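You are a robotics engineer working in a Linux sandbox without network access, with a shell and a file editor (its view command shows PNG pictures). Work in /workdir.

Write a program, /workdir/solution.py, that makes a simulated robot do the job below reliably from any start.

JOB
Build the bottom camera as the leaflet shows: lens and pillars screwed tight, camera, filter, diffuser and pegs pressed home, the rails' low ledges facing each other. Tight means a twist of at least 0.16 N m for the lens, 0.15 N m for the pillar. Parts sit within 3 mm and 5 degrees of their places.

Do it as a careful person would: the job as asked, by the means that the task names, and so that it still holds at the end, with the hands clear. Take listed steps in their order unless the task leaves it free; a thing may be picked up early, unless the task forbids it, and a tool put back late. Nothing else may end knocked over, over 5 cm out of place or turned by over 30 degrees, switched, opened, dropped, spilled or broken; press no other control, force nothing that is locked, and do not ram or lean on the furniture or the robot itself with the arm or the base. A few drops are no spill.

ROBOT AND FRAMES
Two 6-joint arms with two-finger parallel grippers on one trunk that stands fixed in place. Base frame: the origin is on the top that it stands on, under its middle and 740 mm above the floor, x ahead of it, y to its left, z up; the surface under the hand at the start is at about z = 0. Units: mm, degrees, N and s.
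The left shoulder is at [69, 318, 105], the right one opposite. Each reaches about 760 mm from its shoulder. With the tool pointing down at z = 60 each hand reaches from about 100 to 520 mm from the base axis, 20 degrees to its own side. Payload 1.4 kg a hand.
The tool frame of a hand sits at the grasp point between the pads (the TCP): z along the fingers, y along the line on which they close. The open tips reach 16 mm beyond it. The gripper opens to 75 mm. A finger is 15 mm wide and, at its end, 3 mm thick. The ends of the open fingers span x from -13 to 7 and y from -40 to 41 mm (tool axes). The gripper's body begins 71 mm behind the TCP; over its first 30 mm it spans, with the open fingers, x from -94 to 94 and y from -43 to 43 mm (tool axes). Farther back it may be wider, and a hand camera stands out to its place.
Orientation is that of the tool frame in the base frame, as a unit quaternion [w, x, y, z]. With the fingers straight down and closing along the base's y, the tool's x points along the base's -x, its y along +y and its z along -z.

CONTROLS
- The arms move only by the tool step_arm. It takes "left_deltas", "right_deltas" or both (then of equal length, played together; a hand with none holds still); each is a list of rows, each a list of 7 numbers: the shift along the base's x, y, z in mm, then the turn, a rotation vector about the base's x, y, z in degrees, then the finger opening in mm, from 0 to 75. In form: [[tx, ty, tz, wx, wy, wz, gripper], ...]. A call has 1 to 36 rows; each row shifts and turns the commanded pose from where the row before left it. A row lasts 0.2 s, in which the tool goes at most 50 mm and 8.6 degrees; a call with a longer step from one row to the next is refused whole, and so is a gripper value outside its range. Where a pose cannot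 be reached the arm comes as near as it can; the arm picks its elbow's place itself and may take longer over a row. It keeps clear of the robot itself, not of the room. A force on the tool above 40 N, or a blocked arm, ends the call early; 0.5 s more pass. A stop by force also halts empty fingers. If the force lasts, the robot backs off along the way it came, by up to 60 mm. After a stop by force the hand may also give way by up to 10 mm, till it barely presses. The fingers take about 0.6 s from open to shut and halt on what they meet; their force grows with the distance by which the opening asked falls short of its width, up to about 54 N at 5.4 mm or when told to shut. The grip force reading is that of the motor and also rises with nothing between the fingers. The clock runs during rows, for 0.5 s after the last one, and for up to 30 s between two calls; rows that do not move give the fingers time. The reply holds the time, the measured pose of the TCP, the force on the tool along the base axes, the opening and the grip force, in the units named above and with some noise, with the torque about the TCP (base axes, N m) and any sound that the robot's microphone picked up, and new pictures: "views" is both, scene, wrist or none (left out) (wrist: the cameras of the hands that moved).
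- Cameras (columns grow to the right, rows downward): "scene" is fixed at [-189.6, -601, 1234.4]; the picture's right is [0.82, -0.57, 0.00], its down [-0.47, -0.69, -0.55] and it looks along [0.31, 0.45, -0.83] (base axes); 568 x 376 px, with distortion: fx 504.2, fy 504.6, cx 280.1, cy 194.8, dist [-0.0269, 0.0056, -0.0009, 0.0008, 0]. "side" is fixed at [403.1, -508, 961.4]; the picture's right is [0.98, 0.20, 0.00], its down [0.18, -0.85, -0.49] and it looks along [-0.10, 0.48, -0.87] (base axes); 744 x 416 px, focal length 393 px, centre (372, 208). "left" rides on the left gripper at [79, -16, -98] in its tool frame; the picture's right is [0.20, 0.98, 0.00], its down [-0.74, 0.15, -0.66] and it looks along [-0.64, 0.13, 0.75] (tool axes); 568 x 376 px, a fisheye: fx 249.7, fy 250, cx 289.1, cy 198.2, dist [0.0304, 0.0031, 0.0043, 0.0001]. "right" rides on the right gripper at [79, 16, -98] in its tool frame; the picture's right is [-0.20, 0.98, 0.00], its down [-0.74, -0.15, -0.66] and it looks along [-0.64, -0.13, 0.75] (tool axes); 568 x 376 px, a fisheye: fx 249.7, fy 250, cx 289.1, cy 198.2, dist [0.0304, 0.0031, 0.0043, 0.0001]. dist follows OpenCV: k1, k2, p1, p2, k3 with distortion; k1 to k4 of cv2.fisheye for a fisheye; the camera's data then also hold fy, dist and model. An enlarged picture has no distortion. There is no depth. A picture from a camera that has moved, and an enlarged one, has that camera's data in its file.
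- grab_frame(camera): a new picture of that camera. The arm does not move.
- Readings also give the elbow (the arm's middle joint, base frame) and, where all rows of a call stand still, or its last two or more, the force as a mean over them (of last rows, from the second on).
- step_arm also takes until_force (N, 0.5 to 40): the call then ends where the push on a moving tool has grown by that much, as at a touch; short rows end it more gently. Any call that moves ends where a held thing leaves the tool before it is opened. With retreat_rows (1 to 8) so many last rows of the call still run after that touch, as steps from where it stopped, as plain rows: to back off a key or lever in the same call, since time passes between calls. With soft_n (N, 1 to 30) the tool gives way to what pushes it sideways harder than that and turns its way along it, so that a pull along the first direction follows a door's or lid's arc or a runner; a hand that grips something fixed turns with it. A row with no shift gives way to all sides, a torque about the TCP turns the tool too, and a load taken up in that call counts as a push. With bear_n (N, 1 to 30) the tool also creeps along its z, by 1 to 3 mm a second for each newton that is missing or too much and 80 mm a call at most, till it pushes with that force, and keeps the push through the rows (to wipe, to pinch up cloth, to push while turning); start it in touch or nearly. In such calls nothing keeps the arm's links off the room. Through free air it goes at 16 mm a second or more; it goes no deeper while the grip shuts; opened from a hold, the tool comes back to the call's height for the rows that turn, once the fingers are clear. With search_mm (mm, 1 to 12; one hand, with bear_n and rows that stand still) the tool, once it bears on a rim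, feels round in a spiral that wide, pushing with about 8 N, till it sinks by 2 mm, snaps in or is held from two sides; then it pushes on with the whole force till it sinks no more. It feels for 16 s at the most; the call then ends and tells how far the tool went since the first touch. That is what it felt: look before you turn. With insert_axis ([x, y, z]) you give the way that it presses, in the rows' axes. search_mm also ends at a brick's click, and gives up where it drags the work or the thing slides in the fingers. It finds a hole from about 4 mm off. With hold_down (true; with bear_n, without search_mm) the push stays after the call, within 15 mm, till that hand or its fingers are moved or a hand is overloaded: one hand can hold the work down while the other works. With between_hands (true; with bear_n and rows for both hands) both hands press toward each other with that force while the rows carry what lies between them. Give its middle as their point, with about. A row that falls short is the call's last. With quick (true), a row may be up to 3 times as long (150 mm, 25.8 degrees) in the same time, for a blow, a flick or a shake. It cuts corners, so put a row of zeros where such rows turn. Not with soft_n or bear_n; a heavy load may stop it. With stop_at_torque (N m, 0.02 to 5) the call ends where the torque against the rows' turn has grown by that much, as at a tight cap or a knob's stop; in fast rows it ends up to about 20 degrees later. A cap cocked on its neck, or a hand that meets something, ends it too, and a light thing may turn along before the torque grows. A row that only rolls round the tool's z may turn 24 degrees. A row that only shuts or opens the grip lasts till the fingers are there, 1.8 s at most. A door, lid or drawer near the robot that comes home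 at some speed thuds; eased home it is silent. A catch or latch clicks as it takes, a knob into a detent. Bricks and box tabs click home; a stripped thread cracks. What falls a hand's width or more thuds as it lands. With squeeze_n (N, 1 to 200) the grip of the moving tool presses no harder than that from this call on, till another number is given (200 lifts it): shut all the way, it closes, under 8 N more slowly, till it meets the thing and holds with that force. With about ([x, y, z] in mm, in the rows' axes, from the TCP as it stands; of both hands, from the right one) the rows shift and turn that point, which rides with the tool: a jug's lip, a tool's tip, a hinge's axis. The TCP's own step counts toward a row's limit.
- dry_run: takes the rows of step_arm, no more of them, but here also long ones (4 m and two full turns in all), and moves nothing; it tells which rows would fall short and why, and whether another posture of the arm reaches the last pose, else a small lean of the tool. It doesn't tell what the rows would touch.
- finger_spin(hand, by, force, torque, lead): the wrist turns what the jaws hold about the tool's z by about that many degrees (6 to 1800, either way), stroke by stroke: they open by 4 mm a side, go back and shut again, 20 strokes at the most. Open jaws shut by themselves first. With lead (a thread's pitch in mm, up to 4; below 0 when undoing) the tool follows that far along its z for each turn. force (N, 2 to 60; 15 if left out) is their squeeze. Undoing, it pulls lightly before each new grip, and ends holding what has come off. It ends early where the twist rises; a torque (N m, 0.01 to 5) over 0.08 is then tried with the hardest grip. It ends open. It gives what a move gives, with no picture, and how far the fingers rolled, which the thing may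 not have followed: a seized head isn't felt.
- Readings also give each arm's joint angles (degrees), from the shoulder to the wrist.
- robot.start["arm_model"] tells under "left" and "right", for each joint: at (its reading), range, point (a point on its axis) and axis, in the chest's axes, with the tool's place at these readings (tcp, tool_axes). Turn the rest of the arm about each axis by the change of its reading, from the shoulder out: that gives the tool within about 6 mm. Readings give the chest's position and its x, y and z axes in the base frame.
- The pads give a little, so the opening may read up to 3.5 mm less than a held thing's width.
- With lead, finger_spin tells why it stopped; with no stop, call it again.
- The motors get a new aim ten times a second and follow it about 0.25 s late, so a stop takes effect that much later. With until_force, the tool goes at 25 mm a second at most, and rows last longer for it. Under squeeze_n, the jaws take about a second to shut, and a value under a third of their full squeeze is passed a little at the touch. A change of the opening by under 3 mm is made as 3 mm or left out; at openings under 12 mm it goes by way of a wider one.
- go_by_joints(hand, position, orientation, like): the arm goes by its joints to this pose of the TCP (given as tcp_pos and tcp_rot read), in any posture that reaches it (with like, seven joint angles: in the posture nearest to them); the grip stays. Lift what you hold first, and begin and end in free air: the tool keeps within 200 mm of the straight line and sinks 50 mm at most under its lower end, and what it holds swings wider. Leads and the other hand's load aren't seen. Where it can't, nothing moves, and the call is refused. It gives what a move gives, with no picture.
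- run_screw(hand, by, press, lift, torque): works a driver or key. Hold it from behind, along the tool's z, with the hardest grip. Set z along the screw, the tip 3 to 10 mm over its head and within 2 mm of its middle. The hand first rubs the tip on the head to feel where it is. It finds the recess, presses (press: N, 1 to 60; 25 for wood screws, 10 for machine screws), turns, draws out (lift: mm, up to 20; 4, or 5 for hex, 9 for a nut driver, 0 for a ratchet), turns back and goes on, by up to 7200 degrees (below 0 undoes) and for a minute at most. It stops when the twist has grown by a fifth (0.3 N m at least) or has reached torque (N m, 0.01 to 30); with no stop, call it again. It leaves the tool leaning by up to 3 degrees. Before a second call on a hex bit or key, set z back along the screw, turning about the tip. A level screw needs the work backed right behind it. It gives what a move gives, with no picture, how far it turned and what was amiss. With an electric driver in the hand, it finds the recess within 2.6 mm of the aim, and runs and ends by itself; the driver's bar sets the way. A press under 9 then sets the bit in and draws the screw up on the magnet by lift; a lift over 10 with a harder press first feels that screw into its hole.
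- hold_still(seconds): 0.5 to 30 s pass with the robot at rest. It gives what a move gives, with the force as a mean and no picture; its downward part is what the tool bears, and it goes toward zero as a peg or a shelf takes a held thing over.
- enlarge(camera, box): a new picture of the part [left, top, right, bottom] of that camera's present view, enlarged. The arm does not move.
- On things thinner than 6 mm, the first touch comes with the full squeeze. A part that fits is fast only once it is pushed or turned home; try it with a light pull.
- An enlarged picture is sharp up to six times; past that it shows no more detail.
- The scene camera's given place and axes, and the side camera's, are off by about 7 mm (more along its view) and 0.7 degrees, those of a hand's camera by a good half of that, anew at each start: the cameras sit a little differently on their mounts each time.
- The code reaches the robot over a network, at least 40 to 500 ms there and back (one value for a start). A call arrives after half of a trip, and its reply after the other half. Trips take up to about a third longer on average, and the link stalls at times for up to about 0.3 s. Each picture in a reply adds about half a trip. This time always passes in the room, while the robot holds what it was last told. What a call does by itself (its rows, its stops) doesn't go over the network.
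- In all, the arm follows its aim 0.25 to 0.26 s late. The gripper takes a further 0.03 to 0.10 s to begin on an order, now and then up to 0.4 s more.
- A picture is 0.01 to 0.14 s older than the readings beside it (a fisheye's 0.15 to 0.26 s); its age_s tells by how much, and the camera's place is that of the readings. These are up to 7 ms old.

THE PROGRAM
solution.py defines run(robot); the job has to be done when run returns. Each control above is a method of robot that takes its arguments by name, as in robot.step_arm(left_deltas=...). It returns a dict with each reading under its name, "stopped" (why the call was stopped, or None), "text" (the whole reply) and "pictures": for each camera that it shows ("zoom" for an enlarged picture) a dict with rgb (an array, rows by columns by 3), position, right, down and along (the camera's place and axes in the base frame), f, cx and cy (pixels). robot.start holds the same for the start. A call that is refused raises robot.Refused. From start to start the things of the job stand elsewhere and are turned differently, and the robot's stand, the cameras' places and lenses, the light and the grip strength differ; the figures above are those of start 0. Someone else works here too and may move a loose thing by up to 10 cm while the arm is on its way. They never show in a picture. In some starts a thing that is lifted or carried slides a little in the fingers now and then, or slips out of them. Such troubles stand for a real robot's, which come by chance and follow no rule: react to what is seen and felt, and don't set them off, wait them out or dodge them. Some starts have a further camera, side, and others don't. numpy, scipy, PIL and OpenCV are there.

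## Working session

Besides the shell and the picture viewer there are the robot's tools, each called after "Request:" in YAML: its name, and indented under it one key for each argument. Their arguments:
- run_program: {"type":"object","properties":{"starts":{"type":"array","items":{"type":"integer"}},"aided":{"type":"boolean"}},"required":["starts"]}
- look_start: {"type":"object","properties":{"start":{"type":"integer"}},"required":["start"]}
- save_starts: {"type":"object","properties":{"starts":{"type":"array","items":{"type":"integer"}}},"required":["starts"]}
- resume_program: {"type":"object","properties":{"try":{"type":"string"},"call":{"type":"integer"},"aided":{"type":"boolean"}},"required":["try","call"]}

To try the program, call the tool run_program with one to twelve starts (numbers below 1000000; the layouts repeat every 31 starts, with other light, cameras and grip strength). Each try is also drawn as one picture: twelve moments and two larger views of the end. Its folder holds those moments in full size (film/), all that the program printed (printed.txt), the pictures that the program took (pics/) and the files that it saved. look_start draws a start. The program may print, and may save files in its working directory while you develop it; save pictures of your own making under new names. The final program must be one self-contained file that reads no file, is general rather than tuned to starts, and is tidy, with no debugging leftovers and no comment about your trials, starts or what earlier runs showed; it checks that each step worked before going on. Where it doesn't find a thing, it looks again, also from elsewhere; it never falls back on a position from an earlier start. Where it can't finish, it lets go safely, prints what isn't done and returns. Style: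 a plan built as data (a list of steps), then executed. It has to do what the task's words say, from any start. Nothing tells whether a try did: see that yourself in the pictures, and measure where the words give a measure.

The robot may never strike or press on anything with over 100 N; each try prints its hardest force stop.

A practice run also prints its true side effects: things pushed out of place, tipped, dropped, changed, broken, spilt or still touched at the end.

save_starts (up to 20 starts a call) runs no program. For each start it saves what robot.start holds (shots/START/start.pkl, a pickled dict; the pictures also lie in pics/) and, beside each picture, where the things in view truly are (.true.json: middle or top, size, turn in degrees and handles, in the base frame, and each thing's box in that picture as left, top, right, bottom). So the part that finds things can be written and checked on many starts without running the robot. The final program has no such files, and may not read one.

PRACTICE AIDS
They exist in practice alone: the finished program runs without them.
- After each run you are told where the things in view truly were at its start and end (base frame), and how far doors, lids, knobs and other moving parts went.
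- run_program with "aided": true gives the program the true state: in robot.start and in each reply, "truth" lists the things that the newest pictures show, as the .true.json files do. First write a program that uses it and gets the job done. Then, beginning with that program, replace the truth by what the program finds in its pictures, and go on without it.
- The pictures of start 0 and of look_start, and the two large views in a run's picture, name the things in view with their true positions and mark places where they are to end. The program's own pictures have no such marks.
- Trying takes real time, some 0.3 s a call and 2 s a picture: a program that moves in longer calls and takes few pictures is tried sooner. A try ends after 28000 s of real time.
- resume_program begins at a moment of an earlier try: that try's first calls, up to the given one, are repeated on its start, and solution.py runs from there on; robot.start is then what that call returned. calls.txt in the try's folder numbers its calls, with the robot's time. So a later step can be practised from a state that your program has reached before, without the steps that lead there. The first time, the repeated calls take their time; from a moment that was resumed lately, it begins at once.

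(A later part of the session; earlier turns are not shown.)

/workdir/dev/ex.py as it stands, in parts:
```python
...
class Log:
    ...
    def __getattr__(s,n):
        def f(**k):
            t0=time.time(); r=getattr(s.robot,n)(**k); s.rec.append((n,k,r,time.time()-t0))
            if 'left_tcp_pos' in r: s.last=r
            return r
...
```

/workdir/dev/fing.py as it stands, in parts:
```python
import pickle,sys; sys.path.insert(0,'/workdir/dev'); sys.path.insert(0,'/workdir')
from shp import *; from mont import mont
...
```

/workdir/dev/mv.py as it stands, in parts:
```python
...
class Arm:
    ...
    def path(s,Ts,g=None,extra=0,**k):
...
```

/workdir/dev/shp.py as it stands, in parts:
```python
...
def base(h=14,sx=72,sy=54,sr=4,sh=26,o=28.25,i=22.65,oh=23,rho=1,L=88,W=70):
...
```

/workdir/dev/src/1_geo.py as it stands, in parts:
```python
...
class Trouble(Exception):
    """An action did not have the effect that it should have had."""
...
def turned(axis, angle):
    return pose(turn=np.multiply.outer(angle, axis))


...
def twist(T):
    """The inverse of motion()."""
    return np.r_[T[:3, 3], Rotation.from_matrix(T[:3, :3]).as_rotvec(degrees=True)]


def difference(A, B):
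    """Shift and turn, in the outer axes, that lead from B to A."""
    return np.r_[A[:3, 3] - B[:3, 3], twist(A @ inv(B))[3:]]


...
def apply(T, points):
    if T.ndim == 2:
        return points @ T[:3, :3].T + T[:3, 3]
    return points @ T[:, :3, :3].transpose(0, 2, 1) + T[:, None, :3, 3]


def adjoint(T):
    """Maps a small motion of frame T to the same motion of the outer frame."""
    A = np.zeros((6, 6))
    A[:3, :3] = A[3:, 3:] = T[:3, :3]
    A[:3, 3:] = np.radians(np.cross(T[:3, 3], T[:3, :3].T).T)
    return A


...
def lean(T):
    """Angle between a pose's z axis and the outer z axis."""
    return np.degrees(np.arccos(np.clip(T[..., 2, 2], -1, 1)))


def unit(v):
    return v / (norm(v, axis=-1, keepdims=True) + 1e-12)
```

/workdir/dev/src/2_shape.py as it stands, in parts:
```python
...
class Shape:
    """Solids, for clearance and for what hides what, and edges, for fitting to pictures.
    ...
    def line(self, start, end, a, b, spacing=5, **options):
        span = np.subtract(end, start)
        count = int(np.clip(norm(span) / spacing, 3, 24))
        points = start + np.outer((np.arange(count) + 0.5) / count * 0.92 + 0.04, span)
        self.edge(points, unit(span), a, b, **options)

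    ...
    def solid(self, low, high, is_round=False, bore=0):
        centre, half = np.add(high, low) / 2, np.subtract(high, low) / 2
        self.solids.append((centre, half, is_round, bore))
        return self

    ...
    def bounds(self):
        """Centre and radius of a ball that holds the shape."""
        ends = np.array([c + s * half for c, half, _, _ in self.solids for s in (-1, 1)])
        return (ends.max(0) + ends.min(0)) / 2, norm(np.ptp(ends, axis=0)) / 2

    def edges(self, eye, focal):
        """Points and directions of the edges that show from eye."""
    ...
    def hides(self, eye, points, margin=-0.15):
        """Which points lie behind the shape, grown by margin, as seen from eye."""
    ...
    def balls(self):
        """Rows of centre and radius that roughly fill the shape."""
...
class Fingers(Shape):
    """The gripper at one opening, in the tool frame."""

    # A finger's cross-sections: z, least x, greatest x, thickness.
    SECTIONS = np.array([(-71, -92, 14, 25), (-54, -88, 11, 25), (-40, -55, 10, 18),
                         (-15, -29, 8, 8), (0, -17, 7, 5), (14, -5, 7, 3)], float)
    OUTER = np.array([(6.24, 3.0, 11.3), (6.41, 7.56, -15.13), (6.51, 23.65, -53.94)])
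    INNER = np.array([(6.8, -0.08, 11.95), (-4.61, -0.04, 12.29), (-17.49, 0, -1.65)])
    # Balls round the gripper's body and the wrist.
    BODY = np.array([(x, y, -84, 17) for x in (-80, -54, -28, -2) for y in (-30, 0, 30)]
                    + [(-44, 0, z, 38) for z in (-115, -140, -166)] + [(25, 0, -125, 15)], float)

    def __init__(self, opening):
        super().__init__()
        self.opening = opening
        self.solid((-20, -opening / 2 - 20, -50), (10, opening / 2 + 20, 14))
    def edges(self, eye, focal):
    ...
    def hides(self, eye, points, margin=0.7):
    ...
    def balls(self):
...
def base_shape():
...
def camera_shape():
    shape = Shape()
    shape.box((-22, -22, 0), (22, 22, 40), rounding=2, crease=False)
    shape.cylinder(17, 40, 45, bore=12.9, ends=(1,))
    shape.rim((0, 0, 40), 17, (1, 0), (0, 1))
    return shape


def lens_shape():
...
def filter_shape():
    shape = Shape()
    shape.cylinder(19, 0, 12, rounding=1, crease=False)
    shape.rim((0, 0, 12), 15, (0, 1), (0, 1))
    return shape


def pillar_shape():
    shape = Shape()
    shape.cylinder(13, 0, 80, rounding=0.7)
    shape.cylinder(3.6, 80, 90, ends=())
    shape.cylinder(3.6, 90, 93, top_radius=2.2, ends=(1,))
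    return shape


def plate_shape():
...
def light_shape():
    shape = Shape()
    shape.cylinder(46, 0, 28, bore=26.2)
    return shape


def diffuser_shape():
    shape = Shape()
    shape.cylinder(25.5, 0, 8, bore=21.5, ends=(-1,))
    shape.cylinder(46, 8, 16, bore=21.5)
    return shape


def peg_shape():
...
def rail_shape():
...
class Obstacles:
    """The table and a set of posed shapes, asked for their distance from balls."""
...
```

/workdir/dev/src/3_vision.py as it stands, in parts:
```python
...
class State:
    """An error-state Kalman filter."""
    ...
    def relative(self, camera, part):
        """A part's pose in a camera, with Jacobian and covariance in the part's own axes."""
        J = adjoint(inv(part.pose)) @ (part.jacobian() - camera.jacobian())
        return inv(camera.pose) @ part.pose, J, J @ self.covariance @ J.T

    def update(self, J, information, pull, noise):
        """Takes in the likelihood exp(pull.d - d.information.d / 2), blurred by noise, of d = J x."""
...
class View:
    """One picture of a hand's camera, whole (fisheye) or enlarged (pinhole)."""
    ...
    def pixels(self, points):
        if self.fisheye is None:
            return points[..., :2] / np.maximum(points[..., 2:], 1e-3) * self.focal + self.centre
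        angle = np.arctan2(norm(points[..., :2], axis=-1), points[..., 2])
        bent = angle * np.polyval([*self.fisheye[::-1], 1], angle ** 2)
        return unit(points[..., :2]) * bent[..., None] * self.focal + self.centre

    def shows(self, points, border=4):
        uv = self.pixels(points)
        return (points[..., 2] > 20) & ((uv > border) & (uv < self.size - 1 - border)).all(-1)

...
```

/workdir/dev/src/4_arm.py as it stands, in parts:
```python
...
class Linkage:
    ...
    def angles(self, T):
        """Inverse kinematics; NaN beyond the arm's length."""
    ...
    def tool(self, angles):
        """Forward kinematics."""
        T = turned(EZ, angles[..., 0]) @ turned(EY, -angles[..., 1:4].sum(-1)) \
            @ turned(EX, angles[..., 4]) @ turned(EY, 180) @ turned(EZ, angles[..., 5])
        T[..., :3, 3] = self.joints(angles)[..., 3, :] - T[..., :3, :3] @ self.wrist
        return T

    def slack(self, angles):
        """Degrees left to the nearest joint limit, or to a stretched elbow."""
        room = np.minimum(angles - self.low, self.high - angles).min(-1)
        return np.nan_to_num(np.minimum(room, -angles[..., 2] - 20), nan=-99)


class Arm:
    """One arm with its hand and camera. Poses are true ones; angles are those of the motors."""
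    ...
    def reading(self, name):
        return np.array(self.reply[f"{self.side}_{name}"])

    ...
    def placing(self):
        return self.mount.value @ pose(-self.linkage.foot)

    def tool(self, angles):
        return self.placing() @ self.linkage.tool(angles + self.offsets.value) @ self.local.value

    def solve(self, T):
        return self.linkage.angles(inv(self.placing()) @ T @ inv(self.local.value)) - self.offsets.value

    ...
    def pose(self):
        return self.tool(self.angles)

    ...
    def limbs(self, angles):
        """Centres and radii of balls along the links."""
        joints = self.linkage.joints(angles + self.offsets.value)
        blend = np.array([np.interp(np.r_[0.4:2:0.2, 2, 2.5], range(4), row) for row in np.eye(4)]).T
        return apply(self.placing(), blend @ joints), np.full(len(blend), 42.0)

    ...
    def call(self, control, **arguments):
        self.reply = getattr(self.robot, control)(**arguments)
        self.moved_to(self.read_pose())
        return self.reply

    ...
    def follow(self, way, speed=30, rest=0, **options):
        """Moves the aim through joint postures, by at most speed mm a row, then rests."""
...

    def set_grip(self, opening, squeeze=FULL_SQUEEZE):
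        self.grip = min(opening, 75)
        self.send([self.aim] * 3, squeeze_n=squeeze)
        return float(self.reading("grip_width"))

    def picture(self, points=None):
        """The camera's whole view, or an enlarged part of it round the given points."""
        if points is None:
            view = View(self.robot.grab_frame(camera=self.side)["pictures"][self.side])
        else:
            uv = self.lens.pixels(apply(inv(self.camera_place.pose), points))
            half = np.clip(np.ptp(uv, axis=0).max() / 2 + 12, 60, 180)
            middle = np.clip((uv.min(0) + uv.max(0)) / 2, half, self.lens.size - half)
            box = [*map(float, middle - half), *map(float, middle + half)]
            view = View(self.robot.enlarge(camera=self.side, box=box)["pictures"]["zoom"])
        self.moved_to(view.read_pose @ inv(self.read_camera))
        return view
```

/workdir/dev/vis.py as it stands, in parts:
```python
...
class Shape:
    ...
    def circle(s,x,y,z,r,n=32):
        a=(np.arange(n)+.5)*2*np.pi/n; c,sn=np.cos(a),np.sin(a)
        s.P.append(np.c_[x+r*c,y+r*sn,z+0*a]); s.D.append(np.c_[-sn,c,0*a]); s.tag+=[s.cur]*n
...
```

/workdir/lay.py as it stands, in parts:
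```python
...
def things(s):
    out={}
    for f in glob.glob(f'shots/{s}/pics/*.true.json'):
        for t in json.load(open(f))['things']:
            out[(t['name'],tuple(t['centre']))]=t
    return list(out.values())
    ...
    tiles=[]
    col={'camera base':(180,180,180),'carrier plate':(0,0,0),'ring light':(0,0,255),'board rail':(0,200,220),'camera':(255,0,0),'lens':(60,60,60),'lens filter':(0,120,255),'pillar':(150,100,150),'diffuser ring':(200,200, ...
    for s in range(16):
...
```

```bash
cd /workdir/dev/src; cat > 5_parts.py <<'E'
# ---------------------------------------------------------------- parts

@dataclass
class Grasp:
    tool: np.ndarray    # the tool's pose in the part's frame
    width: float
    cost: float
    mounts: bool        # whether the part can be mounted while held so


def grasps(centre, width, tilts, depth=6, yaws=(0,), mount_tilt=40):
    """Grasps that close on centre, depth beyond the TCP, leaning about the closing line."""
    return [Grasp(pose(centre) @ turned(EZ, yaw) @ turned(EY, 180 - tilt) @ pose((0, 0, -depth)),
                  width, min(abs(tilt), abs(abs(tilt) - 90)) / 30, abs(tilt) <= mount_tilt)
            for yaw in yaws for tilt in tilts]


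def lying(radius):
    return pose((0, 0, radius), (0, 90, 0))


@dataclass
class Kind:
    name: str
    shape: Shape
    symmetry: int       # how many turns about z leave it the same; ROUND for any
    grasps: list
    rests: list = field(default_factory=lambda: [pose()])   # how it can lie on the table

    @property
    def turns(self):
        return turned(EZ, np.arange(self.symmetry) * 360 / self.symmetry)


ROUND = 24
UPRIGHT_TILTS = (0, 10, -10, 20, -20, 30, -30)
ANY_TILTS = UPRIGHT_TILTS + tuple(s * t for t in (40, 50, 60, 75, 90, 105, 120) for s in (1, -1))

BASE = Kind("base", base_shape(), 2, [])
CAMERA = Kind("camera", camera_shape(), 4, grasps((0, 0, 24), 44, UPRIGHT_TILTS))
LENS = Kind("lens", lens_shape(), ROUND, grasps((0, 0, 26), 34, ANY_TILTS, 5, mount_tilt=30),
            [pose(), lying(17)])
FILTER = Kind("filter", filter_shape(), ROUND, grasps((0, 0, 7), 38, UPRIGHT_TILTS, 11))
PILLAR = Kind("pillar", pillar_shape(), ROUND,
              grasps((0, 0, 66), 26, UPRIGHT_TILTS, 4) + grasps((0, 0, 50), 26, ANY_TILTS[7:], 7, mount_tilt=0),
              [pose(), lying(13)])
PLATE = Kind("plate", plate_shape(), 2,
             grasps((0, 0, 12), 50, UPRIGHT_TILTS[:5], 11, range(0, 180, 15)))
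LIGHT = Kind("ring light", light_shape(), ROUND, grasps((0, 36, 21), 20, UPRIGHT_TILTS, 8, (0, 180)))
DIFFUSER = Kind("diffuser", diffuser_shape(), ROUND, grasps((0, 33.7, 13), 25, UPRIGHT_TILTS, 12, (0, 180)))
PEG = Kind("peg", peg_shape(), ROUND, grasps((0, 0, 42), 14, ANY_TILTS[:11], 6, mount_tilt=50), [lying(7)])
RAIL = Kind("rail", rail_shape(), 1, grasps((0, 0, 7), 14, ANY_TILTS[:9], 11, (0, 180)))


class Part(Unknown):
    """A thing whose pose is tracked: on the table, in a hand, or on the base."""

    def __init__(self, state, kind, T, sigma, parent=None):
        super().__init__(state, T, sigma, parent)
        self.kind, self.shape = kind, kind.shape

    @property
    def middle(self):
        return apply(self.pose, self.shape.bounds()[0])

    def outline(self):
        """Corners of the part's solids, in the base frame."""
        signs = np.array(list(itertools.product((-1, 1), repeat=3)))
        return apply(self.pose, np.vstack([c + signs * half for c, half, _, _ in self.shape.solids]))


E
cat > 6_world.py <<'E'
# ---------------------------------------------------------------- the cell

def resting(shift, turn):
    """Standard deviations for a thing that lies flat."""
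    return (shift, shift, 0.15, 0.15, 0.15, turn)


class Cell:
    """What is known of the arms and of the things round them, and how it is kept up to date."""

    def __init__(self, robot):
        self.robot, self.state = robot, State()
        self.arms = [Arm(robot, side, self.state) for side in ("left", "right")]
        self.parts, self.room = [], []

    def add(self, kind, T, sigma):
        self.parts.append(Part(self.state, kind, T, sigma))
        return self.parts[-1]

    def obstacles(self, arm, without=()):
        """Everything that an arm must keep clear of, but for the parts named."""
        column = Shape().solid((-50, -50, 0), (50, 50, 135), True).solid((-40, -100, 0), (40, 100, 20))
        mast = Shape().solid((-55, -55, 0), (55, 55, 130), True).solid((-200, -40, 130), (35, 40, 900))
        posed = [(pose(), mast)] + [(each.mount.value, column) for each in self.arms] + self.room
        for other in self.arms:
            if other is not arm:
                hand = apply(other.pose, np.array([(0, 0, -20), (-44, 0, -75), (65, 0, -105), (-44, 0, -150)]))
                for centre in np.vstack([other.limbs(other.angles)[0], hand]):
                    posed.append((pose(centre), Shape().solid((-55,) * 3, (55,) * 3, True)))
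        return Obstacles(posed + [(part.pose, part.shape) for part in self.parts
                                  if part not in without and part is not arm.held])

    def covered(self, arm, part):
        """A test of which points, in the camera's frame, other things than part hide."""
        camera = arm.camera_place.pose
        centre, radius = part.shape.bounds()
        towards = apply(inv(camera) @ part.pose, centre)
        screens = [(inv(arm.camera_place.value), Fingers(float(arm.reading("grip_width"))))]
        for other in self.parts:
            T, (middle, size) = inv(camera) @ other.pose, other.shape.bounds()
            middle = apply(T, middle)
            share = np.clip(middle @ towards / (towards @ towards), 0, 1)
            if other is not part and norm(middle - share * towards) < size + radius * min(2 * share, 1):
                screens.append((T, other.shape))

        def hidden(points):
            return np.any([shape.hides(inv(T)[:3, 3], apply(inv(T), points), 0.7 if i == 0 else -0.3)
                           for i, (T, shape) in enumerate(screens)], axis=0)
        return hidden

    def observe(self, arm, view, part, hidden=None, least_quality=0.5):
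        """Fits a part in a picture and, if that is convincing, learns from it."""
        expected, J, covariance = self.state.relative(arm.camera_place, part)
        centre = part.shape.bounds()[0]
        ray = inv(expected)[:3, 3] - centre
        noise = np.diag([0.12, 0.12, 0.12, 0.3, 0.3, 0.3]) ** 2
        noise[:3, :3] += np.outer(ray, ray) * 0.003 ** 2
        noise = adjoint(pose(centre)) @ noise @ adjoint(pose(centre)).T
        fit = view.fit(part.shape, expected, covariance + noise, hidden or self.covered(arm, part))
        if fit is None or fit.quality < least_quality or fit.surprise > 40:
            return None
        self.state.update(J, fit.information, fit.pull, noise)
        return fit

    def look(self, arm, wanted=(), points=None):
        """Takes a picture, fits the parts near its middle, and tells which wanted ones it missed."""
        if points is None and wanted:
            points = np.vstack([part.outline() for part in wanted])
        view = arm.picture(points)
        to_camera = inv(arm.camera_place.pose)
        others = [part for part in self.parts if part not in wanted and view.shows(apply(to_camera, part.middle))]
        others.sort(key=lambda part: norm(apply(to_camera, part.middle)) / part.shape.bounds()[1])
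        missed = [part for part in wanted if not self.observe(arm, view, part)]
        for part in others[:4]:
            self.observe(arm, view, part, least_quality=0.6)
        return missed

    def calibrate_hand(self, arm):
        """Finds how the camera sits on the hand from the outline of its fingers."""
        for opening in (75, 40):
            shape = Fingers(arm.set_grip(opening))
            fingers = Part(self.state, Kind("fingers", shape, 1, []), np.eye(4), np.zeros(6), arm)
            view = arm.picture(apply(arm.pose, np.array([(0, -55, -10), (0, 55, -10)])))
            self.observe(arm, view, fingers, lambda points: np.zeros(len(points), bool))

    # Paths

    def travel(self, arm, goal, speed=35):
        """Takes an arm to a joint posture along a path that keeps clear of everything."""
        obstacles, start = self.obstacles(arm), arm.angles.copy()
        load = None
        if arm.held:
            load = arm.held.shape.balls()
            load[:, :3] = apply(arm.held.value, load[:, :3])
        opening = float(arm.reading("grip_width"))
        ends = np.array([start, goal])
        end_gaps = np.minimum(*arm.gaps(ends, obstacles, opening, load))
        end_places = arm.tool(ends)[:, :3, 3]

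        def free(a, b):
            way = np.linspace(a, b, int(np.abs(b - a) @ (1, 1, 0.8, 0.6, 0.6, 0.3) / 2.5) + 2)
            places = arm.tool(way)[:, :3, 3]
            from_ends = norm(places[:, None] - end_places, axis=2)
            needed = np.minimum(25, (end_gaps - 2 + 0.2 * from_ends).min(1))
            gaps = np.minimum(*arm.gaps(way, obstacles, opening, load))
            return (np.minimum(gaps, places[:, 2] - 16) >= needed).all()

        way = connect(start, goal, free, arm.linkage)
        if arm.follow(way[1:], speed):
            raise Trouble("the arm met something on its way")


def connect(start, goal, free, linkage):
    """A short chain of postures from start to goal with free links; grows a tree from each end."""
    if free(start, goal):
        return [start, goal]
    trees = [[[start]], [[goal]]]
    for attempt in range(600):
        grown, other = trees[attempt % 2], trees[1 - attempt % 2]
        root = grown[RANDOM.integers(len(grown))]
        if attempt % 3:
            posture = root[-1] + RANDOM.uniform(0.3, 2) * RANDOM.normal((0, 8, 3, 0, 0, 0), (8, 8, 10, 14, 10, 14))
        else:
            posture = RANDOM.uniform(start, goal) if (goal > start).all() else start + RANDOM.random(6) * (goal - start)
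            posture[1:4] = RANDOM.normal((100, -100, 45), 20)
            root = min(grown, key=lambda chain: norm(chain[-1] - posture))
        if linkage.slack(posture) < 3 or abs(posture[4]) > 70 or not free(root[-1], posture):
            continue
        grown.append(root + [posture])
        for chain in sorted(other, key=lambda chain: norm(chain[-1] - posture))[:2]:
            if free(posture, chain[-1]):
                way = (grown[-1] + chain[::-1])[::-1 if attempt % 2 else 1]
                short = [way[0]]
                while len(way) > 1:
                    way = way[next(i for i in range(len(way) - 1, 0, -1) if i == 1 or free(way[0], way[i])):]
                    short.append(way[0])
                return short
    raise Trouble("no free path")


E
cat > ../build.py <<'E'
import glob,sys
src=''.join(open(f).read() for f in sorted(glob.glob('/workdir/dev/src/[0-9]*.py')))
open('/workdir/dev/main.py','w').write(src.rstrip()+'\n')
E
cat > ../dbg.py <<'E'
import sys,os,time,pickle; sys.path.insert(0,'/workdir/dev'); sys.path.insert(0,'/workdir')
os.environ['OMP_NUM_THREADS']=os.environ['OPENBLAS_NUM_THREADS']='1'
import main
from main import *
cv2.setNumThreads(1)
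np.set_printoptions(precision=2,suppress=True,linewidth=200)
KINDS={'camera base':BASE,'camera':CAMERA,'lens':LENS,'lens filter':FILTER,'pillar':PILLAR,'brass peg':PEG,'carrier plate':PLATE,'ring light':LIGHT,'diffuser ring':DIFFUSER,'board rail':RAIL}
def truepose(t):
    R=turned(EZ,t['yaw'])@turned(EY,90 if t['tilt']>45 else 0); return pose(np.array(t['centre'])-R[:3,2]*t['size'][2]/2)@R
class Log:
    def __init__(s,robot):
        s.robot=robot; s.start=robot.start; s.Refused=robot.Refused; s.last=robot.start; s.n=0; s.truth=robot.start.get('truth'); s.f=open('log.txt','w'); s.g=open('texts.txt','w'); s.pic=0
    def p(s,*a): print('[%d %.0f]'%(s.n,s.last['t']),*a,file=s.f,flush=True)
    def __getattr__(s,n):
        def f(**k):
            r=getattr(s.robot,n)(**k); s.n+=1
            if 'left_tcp_pos' in r: s.last=r
            if r.get('truth'): s.truth=r['truth']
            x=[l for l in r['text'].split('\n') if not l.startswith(('left','right','chest','t:','truth','picture')) and l.strip()]
            if n in('enlarge','grab_frame'): x=[]
            print(s.n,n,{a:(len(b) if 'deltas' in a else b) for a,b in k.items()},x,file=s.g,flush=True)
            if x: s.p('   TEXT',n,' | '.join(x)[:400])
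            return r
        return f
def overlay(cell,arm,view,parts):
    im=np.ascontiguousarray((255*(view.rgb[:,:,::-1]/255)**.75).astype(np.uint8))
    for part in parts:
        T=inv(arm.camera_place.pose)@part.pose; P,_=part.shape.edges(inv(T)[:3,3],view.focal[0]); X=apply(T,P); X=X[view.shows(X)]
        if len(X) and not isinstance(part.shape,Fingers): X=X[~cell.covered(arm,part)(X)]
        for u in view.pixels(X): cv2.circle(im,tuple((u*16).astype(int)),18,(0,0,255) if part.parent is not arm else (255,0,255),-1,cv2.LINE_AA,4)
    return im
def hook(R):
    os.makedirs('ov',exist_ok=True)
    obs,fit0=Cell.observe,View.fit
    def fit(s,*a,**k): R.fit=fit0(s,*a,**k); return R.fit
    def observe(s,arm,view,part,*a,**k):
        before=inv(arm.camera_place.pose)@part.pose; t0=time.process_time()
        r=obs(s,arm,view,part,*a,**k); f=R.fit
        if f: R.p('     obs',part.kind.name,'OK ' if r else 'BAD','q%.2f n%d s%.0f'%(f.quality,f.count,f.surprise),difference(arm.camera_place.pose@f.pose,arm.camera_place.pose@before),'%.2fs'%(time.process_time()-t0))
        view.__dict__.setdefault('seen',[]).append(part)
        cv2.imwrite('ov/%04d.jpg'%R.n,overlay(s,arm,view,view.seen),[1,85])
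        return r
    Cell.observe=observe; View.fit=fit
def terr(cell,R,part):
    T=[t for t in R.truth if KINDS.get(t['name']) is part.kind]
    if not T: return 'no truth'
    c=apply(part.pose,EZ*T[0]['size'][2]/2); t=min(T,key=lambda t:norm(c-t['centre']))
    return f"{part.kind.name} true {t['centre']} yaw {t['yaw']} tilt {t['tilt']} z {t['foot_top_z']} est {c.round(1)} lean {lean(part.pose):.1f}"
def save(cell,R,name):
    for o in [cell]+cell.arms: o.robot=None
    pickle.dump((cell,R.n),open(f'{name}.pkl','wb'))
    for o in [cell]+cell.arms: o.robot=R
    R.p('CHECKPOINT',name)
def load(R,path):
    cell,R.n=pickle.load(open('/workdir/runs/'+path,'rb'))
    for o in [cell]+cell.arms: o.robot=R
    return cell
E
python - <<'E'
s=open('/workdir/dev/src/4_arm.py').read()
s=s.replace('''    def set_grip(''','''    def renew_aim(self):
        """Sets the robot's aim to where the hand is; for free air, when the aim is in doubt."""
        self.aim = self.linkage.tool(self.angles.clip(self.linkage.low + 1, self.linkage.high - 1))
        x, y, z, w = map(float, Rotation.from_matrix(self.aim[:3, :3]).as_quat())
        self.call("go_by_joints", hand=self.side, position=self.aim[:3, 3].tolist(), orientation=[w, x, y, z])

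    def set_grip(''')
open('/workdir/dev/src/4_arm.py','w').write(s)
s=open('/workdir/dev/src/6_world.py').read()
s=s.replace("RANDOM.uniform(start, goal) if (goal > start).all() else start","start")
open('/workdir/dev/src/6_world.py','w').write(s)
E
cd /workdir; python dev/build.py; cat > /tmp/t.py <<'E'
import sys; sys.path.insert(0,'/workdir/dev')
from dbg import *
class Fake: pass
R=Fake(); R.start=pickle.load(open('shots/0/start.pkl','rb'))
cell=Cell(R); a=cell.arms[0]; L=a.linkage
print(L.low,L.high,L.foot,L.wrist,L.shoulder,L.lengths,a.angles, difference(L.tool(a.angles),a.aim))
import lay
for t in lay.things(0): cell.add(KINDS[t['name']],truepose(t),resting(5,5))
t0=time.time(); ob=cell.obstacles(a); print(time.time()-t0,len(ob.solids))
w=np.linspace(a.angles,a.angles+[-60,0,0,0,0,0],30)
t0=time.time(); print(a.gaps(w,ob,75)[0].round(),time.time()-t0)
# hand-eye over all starts
E=[]
for s in range(16):
    R.start=pickle.load(open(f'shots/{s}/start.pkl','rb')); cell=Cell(R)
    for a in cell.arms:
        f=Part(cell.state,Kind('f',Fingers(75),1,[]),np.eye(4),np.zeros(6),a); t0=time.time()
        r=cell.observe(a,a.lens,f,lambda p:np.zeros(len(p),bool)); d=twist(inv(a.read_camera)@a.camera_place.value)
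        if r: E.append(np.r_[difference(a.camera_place.value,a.read_camera),d[:3],r.quality,time.time()-t0])
E=np.array(E); print(len(E),E.mean(0),E.std(0),sep='\n')
E
python /tmp/t.py
```

```text
[-173.01  -28.01 -161.23  -11.76  -88.   -118.01] [147.99 177.99  11.77 164.24  88.   117.99] [ 60.2 300.    0. ] [ -44.1    -0.01 -166.28] [ 19.95 104.8 ] [264.1  252.23  74.07] [ 62.58  67.59 -66.94  -1.17   0.5   61.43] [ 0.  0.  0.  0. -0.  0.]
0.006613016128540039 72
[30. 30. 30. 30. 30. 30. 30. 30. 30. 30. 30. 30. 30. 30. 30. 30. 30. 30. 30. 30. 30. 30. 30. 29. 28. 30. 27. 23. 23. 26.] 0.005732297897338867
32
[-0.15 -0.35 -1.7  -0.02  0.11 -0.01 -0.07  1.27 -1.16  0.98  0.21]
[3.15 2.09 3.27 0.15 0.17 0.16 1.98 2.57 3.81 0.03 0.03]
```

```bash
cd /workdir; python - <<'E'
s=open('dev/src/2_shape.py').read()
s=s.replace('''(0, -17, 7, 5), (14, -5, 7, 3)], float)''','''(0, -18, 7, 5), (14, -5, 7, 3)], float)''')
s=s.replace('[(6.24, 3.0, 11.3), (6.41, 7.56, -15.13), (6.51, 23.65, -53.94)]','[(6.24, 3.0, 13.3), (6.41, 7.56, -13.13), (6.51, 23.65, -51.94)]')
s=s.replace('[(6.8, -0.08, 11.95), (-4.61, -0.04, 12.29), (-17.49, 0, -1.65)]','[(6.8, -0.08, 13.95), (-4.61, -0.04, 14.29), (-17.49, 0, 0.35)]')
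open('dev/src/2_shape.py','w').write(s)
s=open('dev/src/6_world.py').read()
s=s.replace('''    def travel(self''','''    def load(self, arm):
        """Balls, in the tool frame, that fill what the hand holds."""
        if arm.held:
            balls = arm.held.shape.balls()
            return np.c_[apply(arm.held.value, balls[:, :3]), balls[:, 3]]

    def vantage(self, arm, target, distance, anew=False):
        """A posture from which the arm's camera sees a point well; anew, from another side."""
        count = 1500
        camera = turned(EZ, RANDOM.uniform(-180, 180, count)) @ turned(EX, RANDOM.uniform(125, 180, count)) \\
            @ turned(EZ, RANDOM.uniform(-180, 180, count))
        camera = pose(target) @ camera @ pose(np.outer(RANDOM.uniform(0.85, 1.3, count), -distance * EZ)) \\
            @ turned(EX, -20)
        postures = arm.solve(camera @ inv(arm.camera_place.value))
        good = (arm.linkage.slack(postures) > 5) & (np.abs(postures[:, 4]) < 60)
        postures, sights = postures[good], unit(camera[good, :3, 3] - target)
        if not len(postures):
            return None
        gaps = np.minimum(*arm.gaps(postures, self.obstacles(arm), 75, self.load(arm)))
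        gaps = np.minimum(gaps, arm.tool(postures)[:, 2, 3] - 20)
        cost = norm(postures - arm.angles, axis=1) + 1e6 * (gaps < 25)
        if anew:
            cost += 600 * (sights @ unit(arm.camera_place.pose[:3, 3] - target) - 0.7).clip(0)
        return postures[cost.argmin()] if cost.min() < 1e6 else None

    def travel(self''')
s=s.replace('''        load = None
        if arm.held:
            load = arm.held.shape.balls()
            load[:, :3] = apply(arm.held.value, load[:, :3])
        opening = float(arm.reading("grip_width"))
''','''        opening, load = float(arm.reading("grip_width")), self.load(arm)
''').replace("if arm.follow(way[1:], speed):","if arm.follow(way[1:], speed, rest=2):")
open('dev/src/6_world.py','w').write(s)
E
python dev/build.py
cat > solution.py <<'E'
import sys; sys.path.insert(0,'/workdir/dev')
from dbg import *
def run(robot):
    R=Log(robot); hook(R); cell=Cell(R)
    import lay; os.chdir('/workdir'); TT=lay.things(0); os.chdir(os.path.dirname(R.f.name) or CWD)
    for t in TT: cell.add(KINDS[t['name']],truepose(t),resting(2,2))
    cell.room.append((pose((520,160,0),(0,0,-8)),Shape().solid((0,-230,0),(200,230,320))))
    cell.room.append((pose((457,425,0),(0,0,8)),Shape().solid((-22,-105,0),(22,105,14))))
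    for a in cell.arms:
        a.renew_aim(); cell.calibrate_hand(a); R.p(a.side,difference(a.camera_place.value,a.read_camera))
    L,Rr=cell.arms
    park={L:np.array([60,110,-100,30,0,0.]),Rr:np.array([-60,110,-100,30,0,0.])}
    for a in cell.arms: cell.travel(a,park[a])
    for a in cell.arms:
        near=sorted(cell.parts,key=lambda p:norm(p.middle-a.linkage.foot))[:9 if a is L else 5]
        for p in near:
            q=cell.vantage(a,p.middle,220,anew=True)
            if q is None: continue
            cell.travel(a,q); R.p('look',a.side,p.kind.name,q); cell.look(a,[p],p.middle+130*np.array([[1,0,0],[-1,0,0],[0,1,0],[0,-1,0]]))
        R.p(a.side,'mount',twist(a.placing()),'offs',a.offsets.value,'cam',difference(a.camera_place.value,a.read_camera),'local',twist(a.local.value))
        for k in range(3):
            X=np.array([590,160+(k-1)*90,170.]); q=None
        cell.travel(a,park[a])
    for p in cell.parts: R.p(terr(cell,R,p))
    save(cell,R,'c1')
CWD=os.getcwd()
E
```

```text
(no output)
```

Request:
run_program:
  starts: [0]
  aided: true

```text
start 0: the program ran to its end; ended at 92 s after 42 calls; force stops 0; side effects: none; picture: runs/010_start0/film.png
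truly, at the start (base frame, mm): camera base middle [321.0, 129.0, 13.0], turned -90.0 degrees; carrier plate middle [341.0, -121.0, 22.0], turned -67.0 degrees; ring light middle [210.0, -368.0, 14.0], turned 118.0 degrees; board rail middle [193.0, 178.0, 8.0], turned -90.0 degrees; board rail middle [459.0, 91.0, 8.0], turned -78.0 degrees; camera middle [274.0, 295.0, 23.0], turned 29.0 degrees; lens middle [226.0, 567.0, 17.0], turned 123.0 degrees; lens filter middle [264.0, 483.0, 6.0], turned 12.0 degrees; pillar middle [265.0, 375.0, 13.0], turned 160.0 degrees; pillar middle [360.0, 367.0, 13.0], turned 99.0 degrees; pillar middle [73.0, 484.0, 13.0], turned -133.0 degrees; pillar middle [442.0, 599.0, 13.0], turned 156.0 degrees; diffuser ring middle [559.0, -111.0, 8.0], turned -87.0 degrees; brass peg middle [447.0, 499.0, 40.0], turned -82.0 degrees; brass peg middle [454.0, 450.0, 40.0], turned -82.0 degrees; brass peg middle [461.0, 400.0, 40.0], turned -82.0 degrees
truly, at the end (base frame, mm): camera base middle [321.0, 129.0, 13.0], turned -90.0 degrees; carrier plate middle [341.0, -121.0, 22.0], turned -67.0 degrees; ring light middle [210.0, -368.0, 14.0], turned 118.0 degrees; board rail middle [193.0, 178.0, 8.0], turned -90.0 degrees; board rail middle [459.0, 91.0, 8.0], turned -78.0 degrees; camera middle [327.0, 273.0, 23.0], turned 27.0 degrees; lens middle [226.0, 567.0, 17.0], turned 123.0 degrees; lens filter middle [264.0, 483.0, 6.0], turned 12.0 degrees; pillar middle [265.0, 375.0, 13.0], turned 160.0 degrees; pillar middle [360.0, 367.0, 13.0], turned 99.0 degrees; pillar middle [73.0, 484.0, 13.0], turned -133.0 degrees; pillar middle [442.0, 599.0, 13.0], turned 156.0 degrees; diffuser ring middle [559.0, -111.0, 8.0], turned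 -87.0 degrees; brass peg middle [447.0, 499.0, 40.0], turned -82.0 degrees; brass peg middle [454.0, 450.0, 40.0], turned -82.0 degrees; brass peg middle [461.0, 400.0, 40.0], turned -82.0 degrees
```

```bash
cd /workdir; cat runs/010*/log.txt | cut -c1-170
```

```text
[3 2]      obs fingers OK  q0.96 n105 s1 [ 3.87  0.07 -7.02  0.36  0.18 -0.04] 0.14s
[5 4]      obs fingers OK  q1.00 n112 s1 [ 0.07 -0.05  0.13  0.16 -0.04  0.19] 0.03s
[5 4] left [ 4.17  0.79 -6.9   0.35 -0.09  0.1 ]
[8 7]      obs fingers OK  q1.00 n96 s2 [-5.85  1.61  6.31 -0.1  -0.4   0.07] 0.13s
[10 9]      obs fingers OK  q1.00 n112 s0 [ 0.12 -0.03  0.02 -0.01 -0.17 -0.03] 0.03s
[10 9] right [-6.63 -1.65  5.64 -0.06  0.37  0.05]
[13 19] look left rail [  -6.05   93.42 -108.27    3.73  -18.55  -29.5 ]
[14 19]      obs rail OK  q0.74 n120 s10 [-7.04  5.07 -4.56  3.84  7.49  1.55] 0.20s
[14 19]      obs base BAD q0.36 n208 s7 [ 2.85 -4.73 -3.69 -0.24  1.01 -1.67] 0.40s
[15 26] look left pillar [  40.98   76.85 -104.63   -1.62   25.18   30.76]
[16 26]      obs pillar OK  q0.54 n88 s2 [ 6.64 -2.44  2.27  0.29 -0.1  -1.57] 0.20s
[17 34] look left camera [ -7.74  82.59 -93.41   3.58  10.65 -15.24]
[18 34]      obs camera BAD q0.08 n106 s1 [ 2.52 -0.62  0.66  0.11 -0.25 -0.13] 0.33s
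[18 34]      obs base OK  q0.64 n158 s10 [ 2.74 -2.65  6.76 -0.04 -2.14 -0.57] 0.22s
[18 34]      obs rail OK  q0.80 n111 s3 [ 2.28 -3.02  0.6   0.05 -0.38  0.15] 0.41s
[18 34]      obs pillar BAD q0.56 n92 s1 [-1.96 -0.54  0.05  0.01  0.05 -1.09] 0.45s
[18 34]      obs pillar BAD q0.57 n70 s2 [ 0.59  2.94 -0.68 -0.24  0.03  0.56] 0.39s
[19 39] look left pillar [ 12.4   78.3  -88.44  -3.59  -3.02  45.02]
[20 39]      obs pillar OK  q0.53 n101 s5 [ 1.03  3.4   2.93  0.02 -0.52 -0.82] 0.37s
[20 39]      obs base BAD q0.44 n77 s3 [ 1.62 -1.74  3.11 -0.57 -0.09  0.18] 0.02s
[20 39]      obs pillar BAD q0.59 n79 s2 [ 0.15 -0.37  1.93 -0.27 -0.35  0.3 ] 0.45s
[20 39]      obs camera BAD q0.07 n114 s1 [ 1.95  0.86  0.11 -0.08 -0.06 -0.51] 0.46s
[21 43] look left filter [ 56.16  90.09 -95.85   1.41 -24.68  89.05]
[22 43]      obs filter OK  q0.91 n76 s7 [ 8.18  0.78 -0.03 -0.15 -0.72 -0.1 ] 0.29s
[22 43]      obs lens BAD q0.56 n163 s4 [ 3.22  1.98 -1.34 -0.18 -0.04 -1.5 ] 0.19s
[22 43]      obs pillar OK  q0.62 n102 s4 [ 1.09 -1.71  1.74 -0.7  -0.4  -0.6 ] 0.03s
[22 43]      obs pillar BAD q0.52 n65 s1 [ 0.13 -2.12  0.37 -0.11 -0.08 -0.68] 0.02s
[22 43]      obs pillar OK  q0.65 n104 s8 [ 3.88 -1.47  4.45  0.69 -0.56 -0.42] 0.54s
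[23 47] look left pillar [  7.04  84.76 -80.05  -5.3   -0.66  91.61]
[24 47]      obs pillar OK  q0.62 n102 s2 [-0.96  2.7  -0.13 -0.19  0.04 -1.45] 0.38s
[24 47]      obs base OK  q0.64 n98 s6 [-4.29  0.93  1.1  -0.08  0.14 -0.64] 0.05s
[24 47]      obs rail BAD q0.51 n159 s5 [-0.93  2.52  0.56 -0.61 -0.05 -0.24] 0.03s
[24 47]      obs pillar BAD q0.49 n90 s8 [ 2.19  2.06 -0.37 -0.09 -0.06 -0.26] 0.03s
[24 47]      obs rail OK  q0.82 n82 s4 [ 1.5   0.3  -0.75 -0.05  0.04 -0.14] 0.03s
[25 51] look left base [-47.62  66.56 -76.72  -6.39   7.8   94.39]
[26 51]      obs base OK  q0.70 n225 s26 [ 4.73  3.1   6.3  -1.27  0.18 -0.55] 0.67s
[26 51]      obs plate OK  q0.62 n88 s4 [-1.43 -3.33  1.39 -0.36  0.07 -0.85] 0.44s
[26 51]      obs rail OK  q0.69 n104 s1 [-0.02 -0.06 -0.3  -0.06  0.27 -0.  ] 0.03s
[27 57] look left lens [ 18.64  74.45 -87.62  -5.67  34.6   83.75]
[28 57]      obs lens OK  q0.52 n145 s5 [-3.65  3.26 -1.15  0.07  0.15  0.07] 0.42s
[28 57]      obs filter OK  q0.86 n76 s8 [-2.49 -1.23 -2.13 -0.09  0.3  -0.1 ] 0.02s
[29 60] look left peg [-14.32  69.72 -74.18   2.6   36.    93.5 ]
[30 60]      obs peg OK  q0.66 n62 s3 [ 3.46  2.08 -0.16  0.02 -0.08 -0.04] 0.46s
[30 60]      obs pillar OK  q0.62 n73 s2 [-0.96  0.46  0.55  0.03  0.12  0.28] 0.03s
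[30 60]      obs peg OK  q0.70 n66 s3 [ 3.23  1.66 -0.71 -0.25  0.11 -0.08] 0.46s
[30 60]      obs camera BAD q0.00 n56 s0 [ 0.  0.  0. -0.  0. -0.] 0.44s
[30 60]      obs peg BAD q0.46 n65 s3 [ 2.59  2.62 -0.63 -0.02  0.04 -0.06] 0.42s
[30 60] left mount [-18.43  -1.41   0.98  -0.44  -0.56   0.53] offs [ 0.   -0.95  1.77  3.38 -1.44  2.64] cam [ 4.2   0.89 -6.94  0.51 -0.12 -0.01] local [-0.41  0.43 -0.
[32 71] look right ring light [ -14.94  107.97 -106.71    0.57   -9.1    23.68]
[33 71]      obs ring light OK  q0.65 n171 s0 [ 1.94  0.01  0.3  -0.03 -0.39 -0.02] 0.22s
[34 74] look right plate [ 28.02  81.93 -83.29  10.24  -2.69  50.89]
[35 74]      obs plate OK  q0.72 n300 s4 [-1.34  7.15  0.26  1.23  0.37 -0.07] 0.21s
[35 74]      obs diffuser OK  q0.66 n59 s3 [-1.7  -4.27  0.39 -0.11 -0.28 -0.45] 0.59s
[36 79] look right rail [ 68.66  67.33 -68.73  23.99   4.66  74.06]
[37 79]      obs rail OK  q0.96 n167 s4 [ 5.2   1.3   2.99  0.37 -0.51  0.1 ] 0.35s
[37 79]      obs base OK  q0.72 n145 s7 [ 1.09  0.69 -3.38  0.11  0.91  0.19] 0.03s
[37 79]      obs rail OK  q0.90 n90 s2 [ 0.31 -0.19 -1.1   0.07  0.13 -0.1 ] 0.02s
[37 79]      obs camera BAD q0.18 n91 s0 [1.19 0.75 0.06 0.02 0.03 0.42] 0.43s
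[37 79]      obs pillar OK  q0.74 n73 s1 [ 0.09 -0.54 -0.14 -0.16 -0.01  0.07] 0.02s
[38 82] look right base [ 37.1   69.92 -76.42  27.47  31.95  84.1 ]
[39 82]      obs base OK  q0.76 n267 s8 [-3.24  1.83  1.4   0.17  0.23  0.41] 0.53s
[39 82]      obs rail OK  q0.75 n101 s1 [ 0.37 -0.45  0.39 -0.03  0.1   0.09] 0.02s
[39 82]      obs rail OK  q1.00 n76 s2 [-0.25  0.57  0.11  0.25 -0.13 -0.12] 0.02s
[40 87] look right diffuser [ -0.53  72.77 -88.02  44.34  33.63  96.67]
[41 87]      obs diffuser OK  q0.63 n153 s1 [ 1.45 -0.22 -0.48 -0.03  0.21 -0.04] 0.50s
[41 87] right mount [ 3.52 -3.41 -2.04  0.   -1.39  0.28] offs [ 0.   -1.2  -0.18 -0.58 -0.66 -0.05] cam [-6.37 -1.87  5.76 -0.17  0.22 -0.01] local [-0.18 -0.19 -0.16 -0
[42 92] base true [321.0, 129.0, 13.0] yaw -90.0 tilt 0 z [0.0, 26.0] est [320.7 127.8  13.1] lean 0.1
[42 92] plate true [341.0, -121.0, 22.0] yaw -67.0 tilt 0 z [14.0, 30.0] est [ 340.6 -122.8   22. ] lean 0.0
[42 92] ring light true [210.0, -368.0, 14.0] yaw 118.0 tilt 0 z [0.0, 28.0] est [ 210.1 -371.    14. ] lean 0.0
[42 92] rail true [193.0, 178.0, 8.0] yaw -90.0 tilt 0 z [0.0, 16.0] est [192.2 176.8   8. ] lean 0.1
[42 92] rail true [459.0, 91.0, 8.0] yaw -78.0 tilt 0 z [0.0, 16.0] est [460.7  89.6   7.9] lean 0.1
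[42 92] camera true [327.0, 273.0, 23.0] yaw 27.0 tilt 0 z [0.0, 45.0] est [274. 295.  23.] lean 0.0
[42 92] lens true [226.0, 567.0, 17.0] yaw 123.0 tilt 90 z [0.0, 34.0] est [224.5 569.7  17. ] lean 90.0
[42 92] filter true [264.0, 483.0, 6.0] yaw 12.0 tilt 0 z [0.0, 12.0] est [263.5 485.1   5.9] lean 0.0
[42 92] pillar true [265.0, 375.0, 13.0] yaw 160.0 tilt 90 z [0.0, 26.0] est [264.5 376.5  13.1] lean 90.0
[42 92] pillar true [360.0, 367.0, 13.0] yaw 99.0 tilt 90 z [0.0, 26.0] est [361.1 367.2  13. ] lean 90.0
[42 92] pillar true [73.0, 484.0, 13.0] yaw -133.0 tilt 90 z [0.0, 26.0] est [ 70.5 485.7  13. ] lean 90.0
[42 92] pillar true [442.0, 599.0, 13.0] yaw 156.0 tilt 90 z [0.0, 26.0] est [442.8 599.6  13. ] lean 90.0
[42 92] diffuser true [559.0, -111.0, 8.0] yaw -87.0 tilt 0 z [0.0, 16.0] est [ 558.6 -113.4    8. ] lean 0.0
[42 92] peg true [447.0, 499.0, 40.0] yaw -82.0 tilt 0 z [6.0, 73.0] est [447. 499.  40.] lean 0.0
[42 92] peg true [454.0, 450.0, 40.0] yaw -82.0 tilt 0 z [6.0, 73.0] est [456.6 451.8  40. ] lean 0.0
[42 92] peg true [461.0, 400.0, 40.0] yaw -82.0 tilt 0 z [6.0, 73.0] est [463.5 401.3  40. ] lean 0.0
[42 92] CHECKPOINT c1
```

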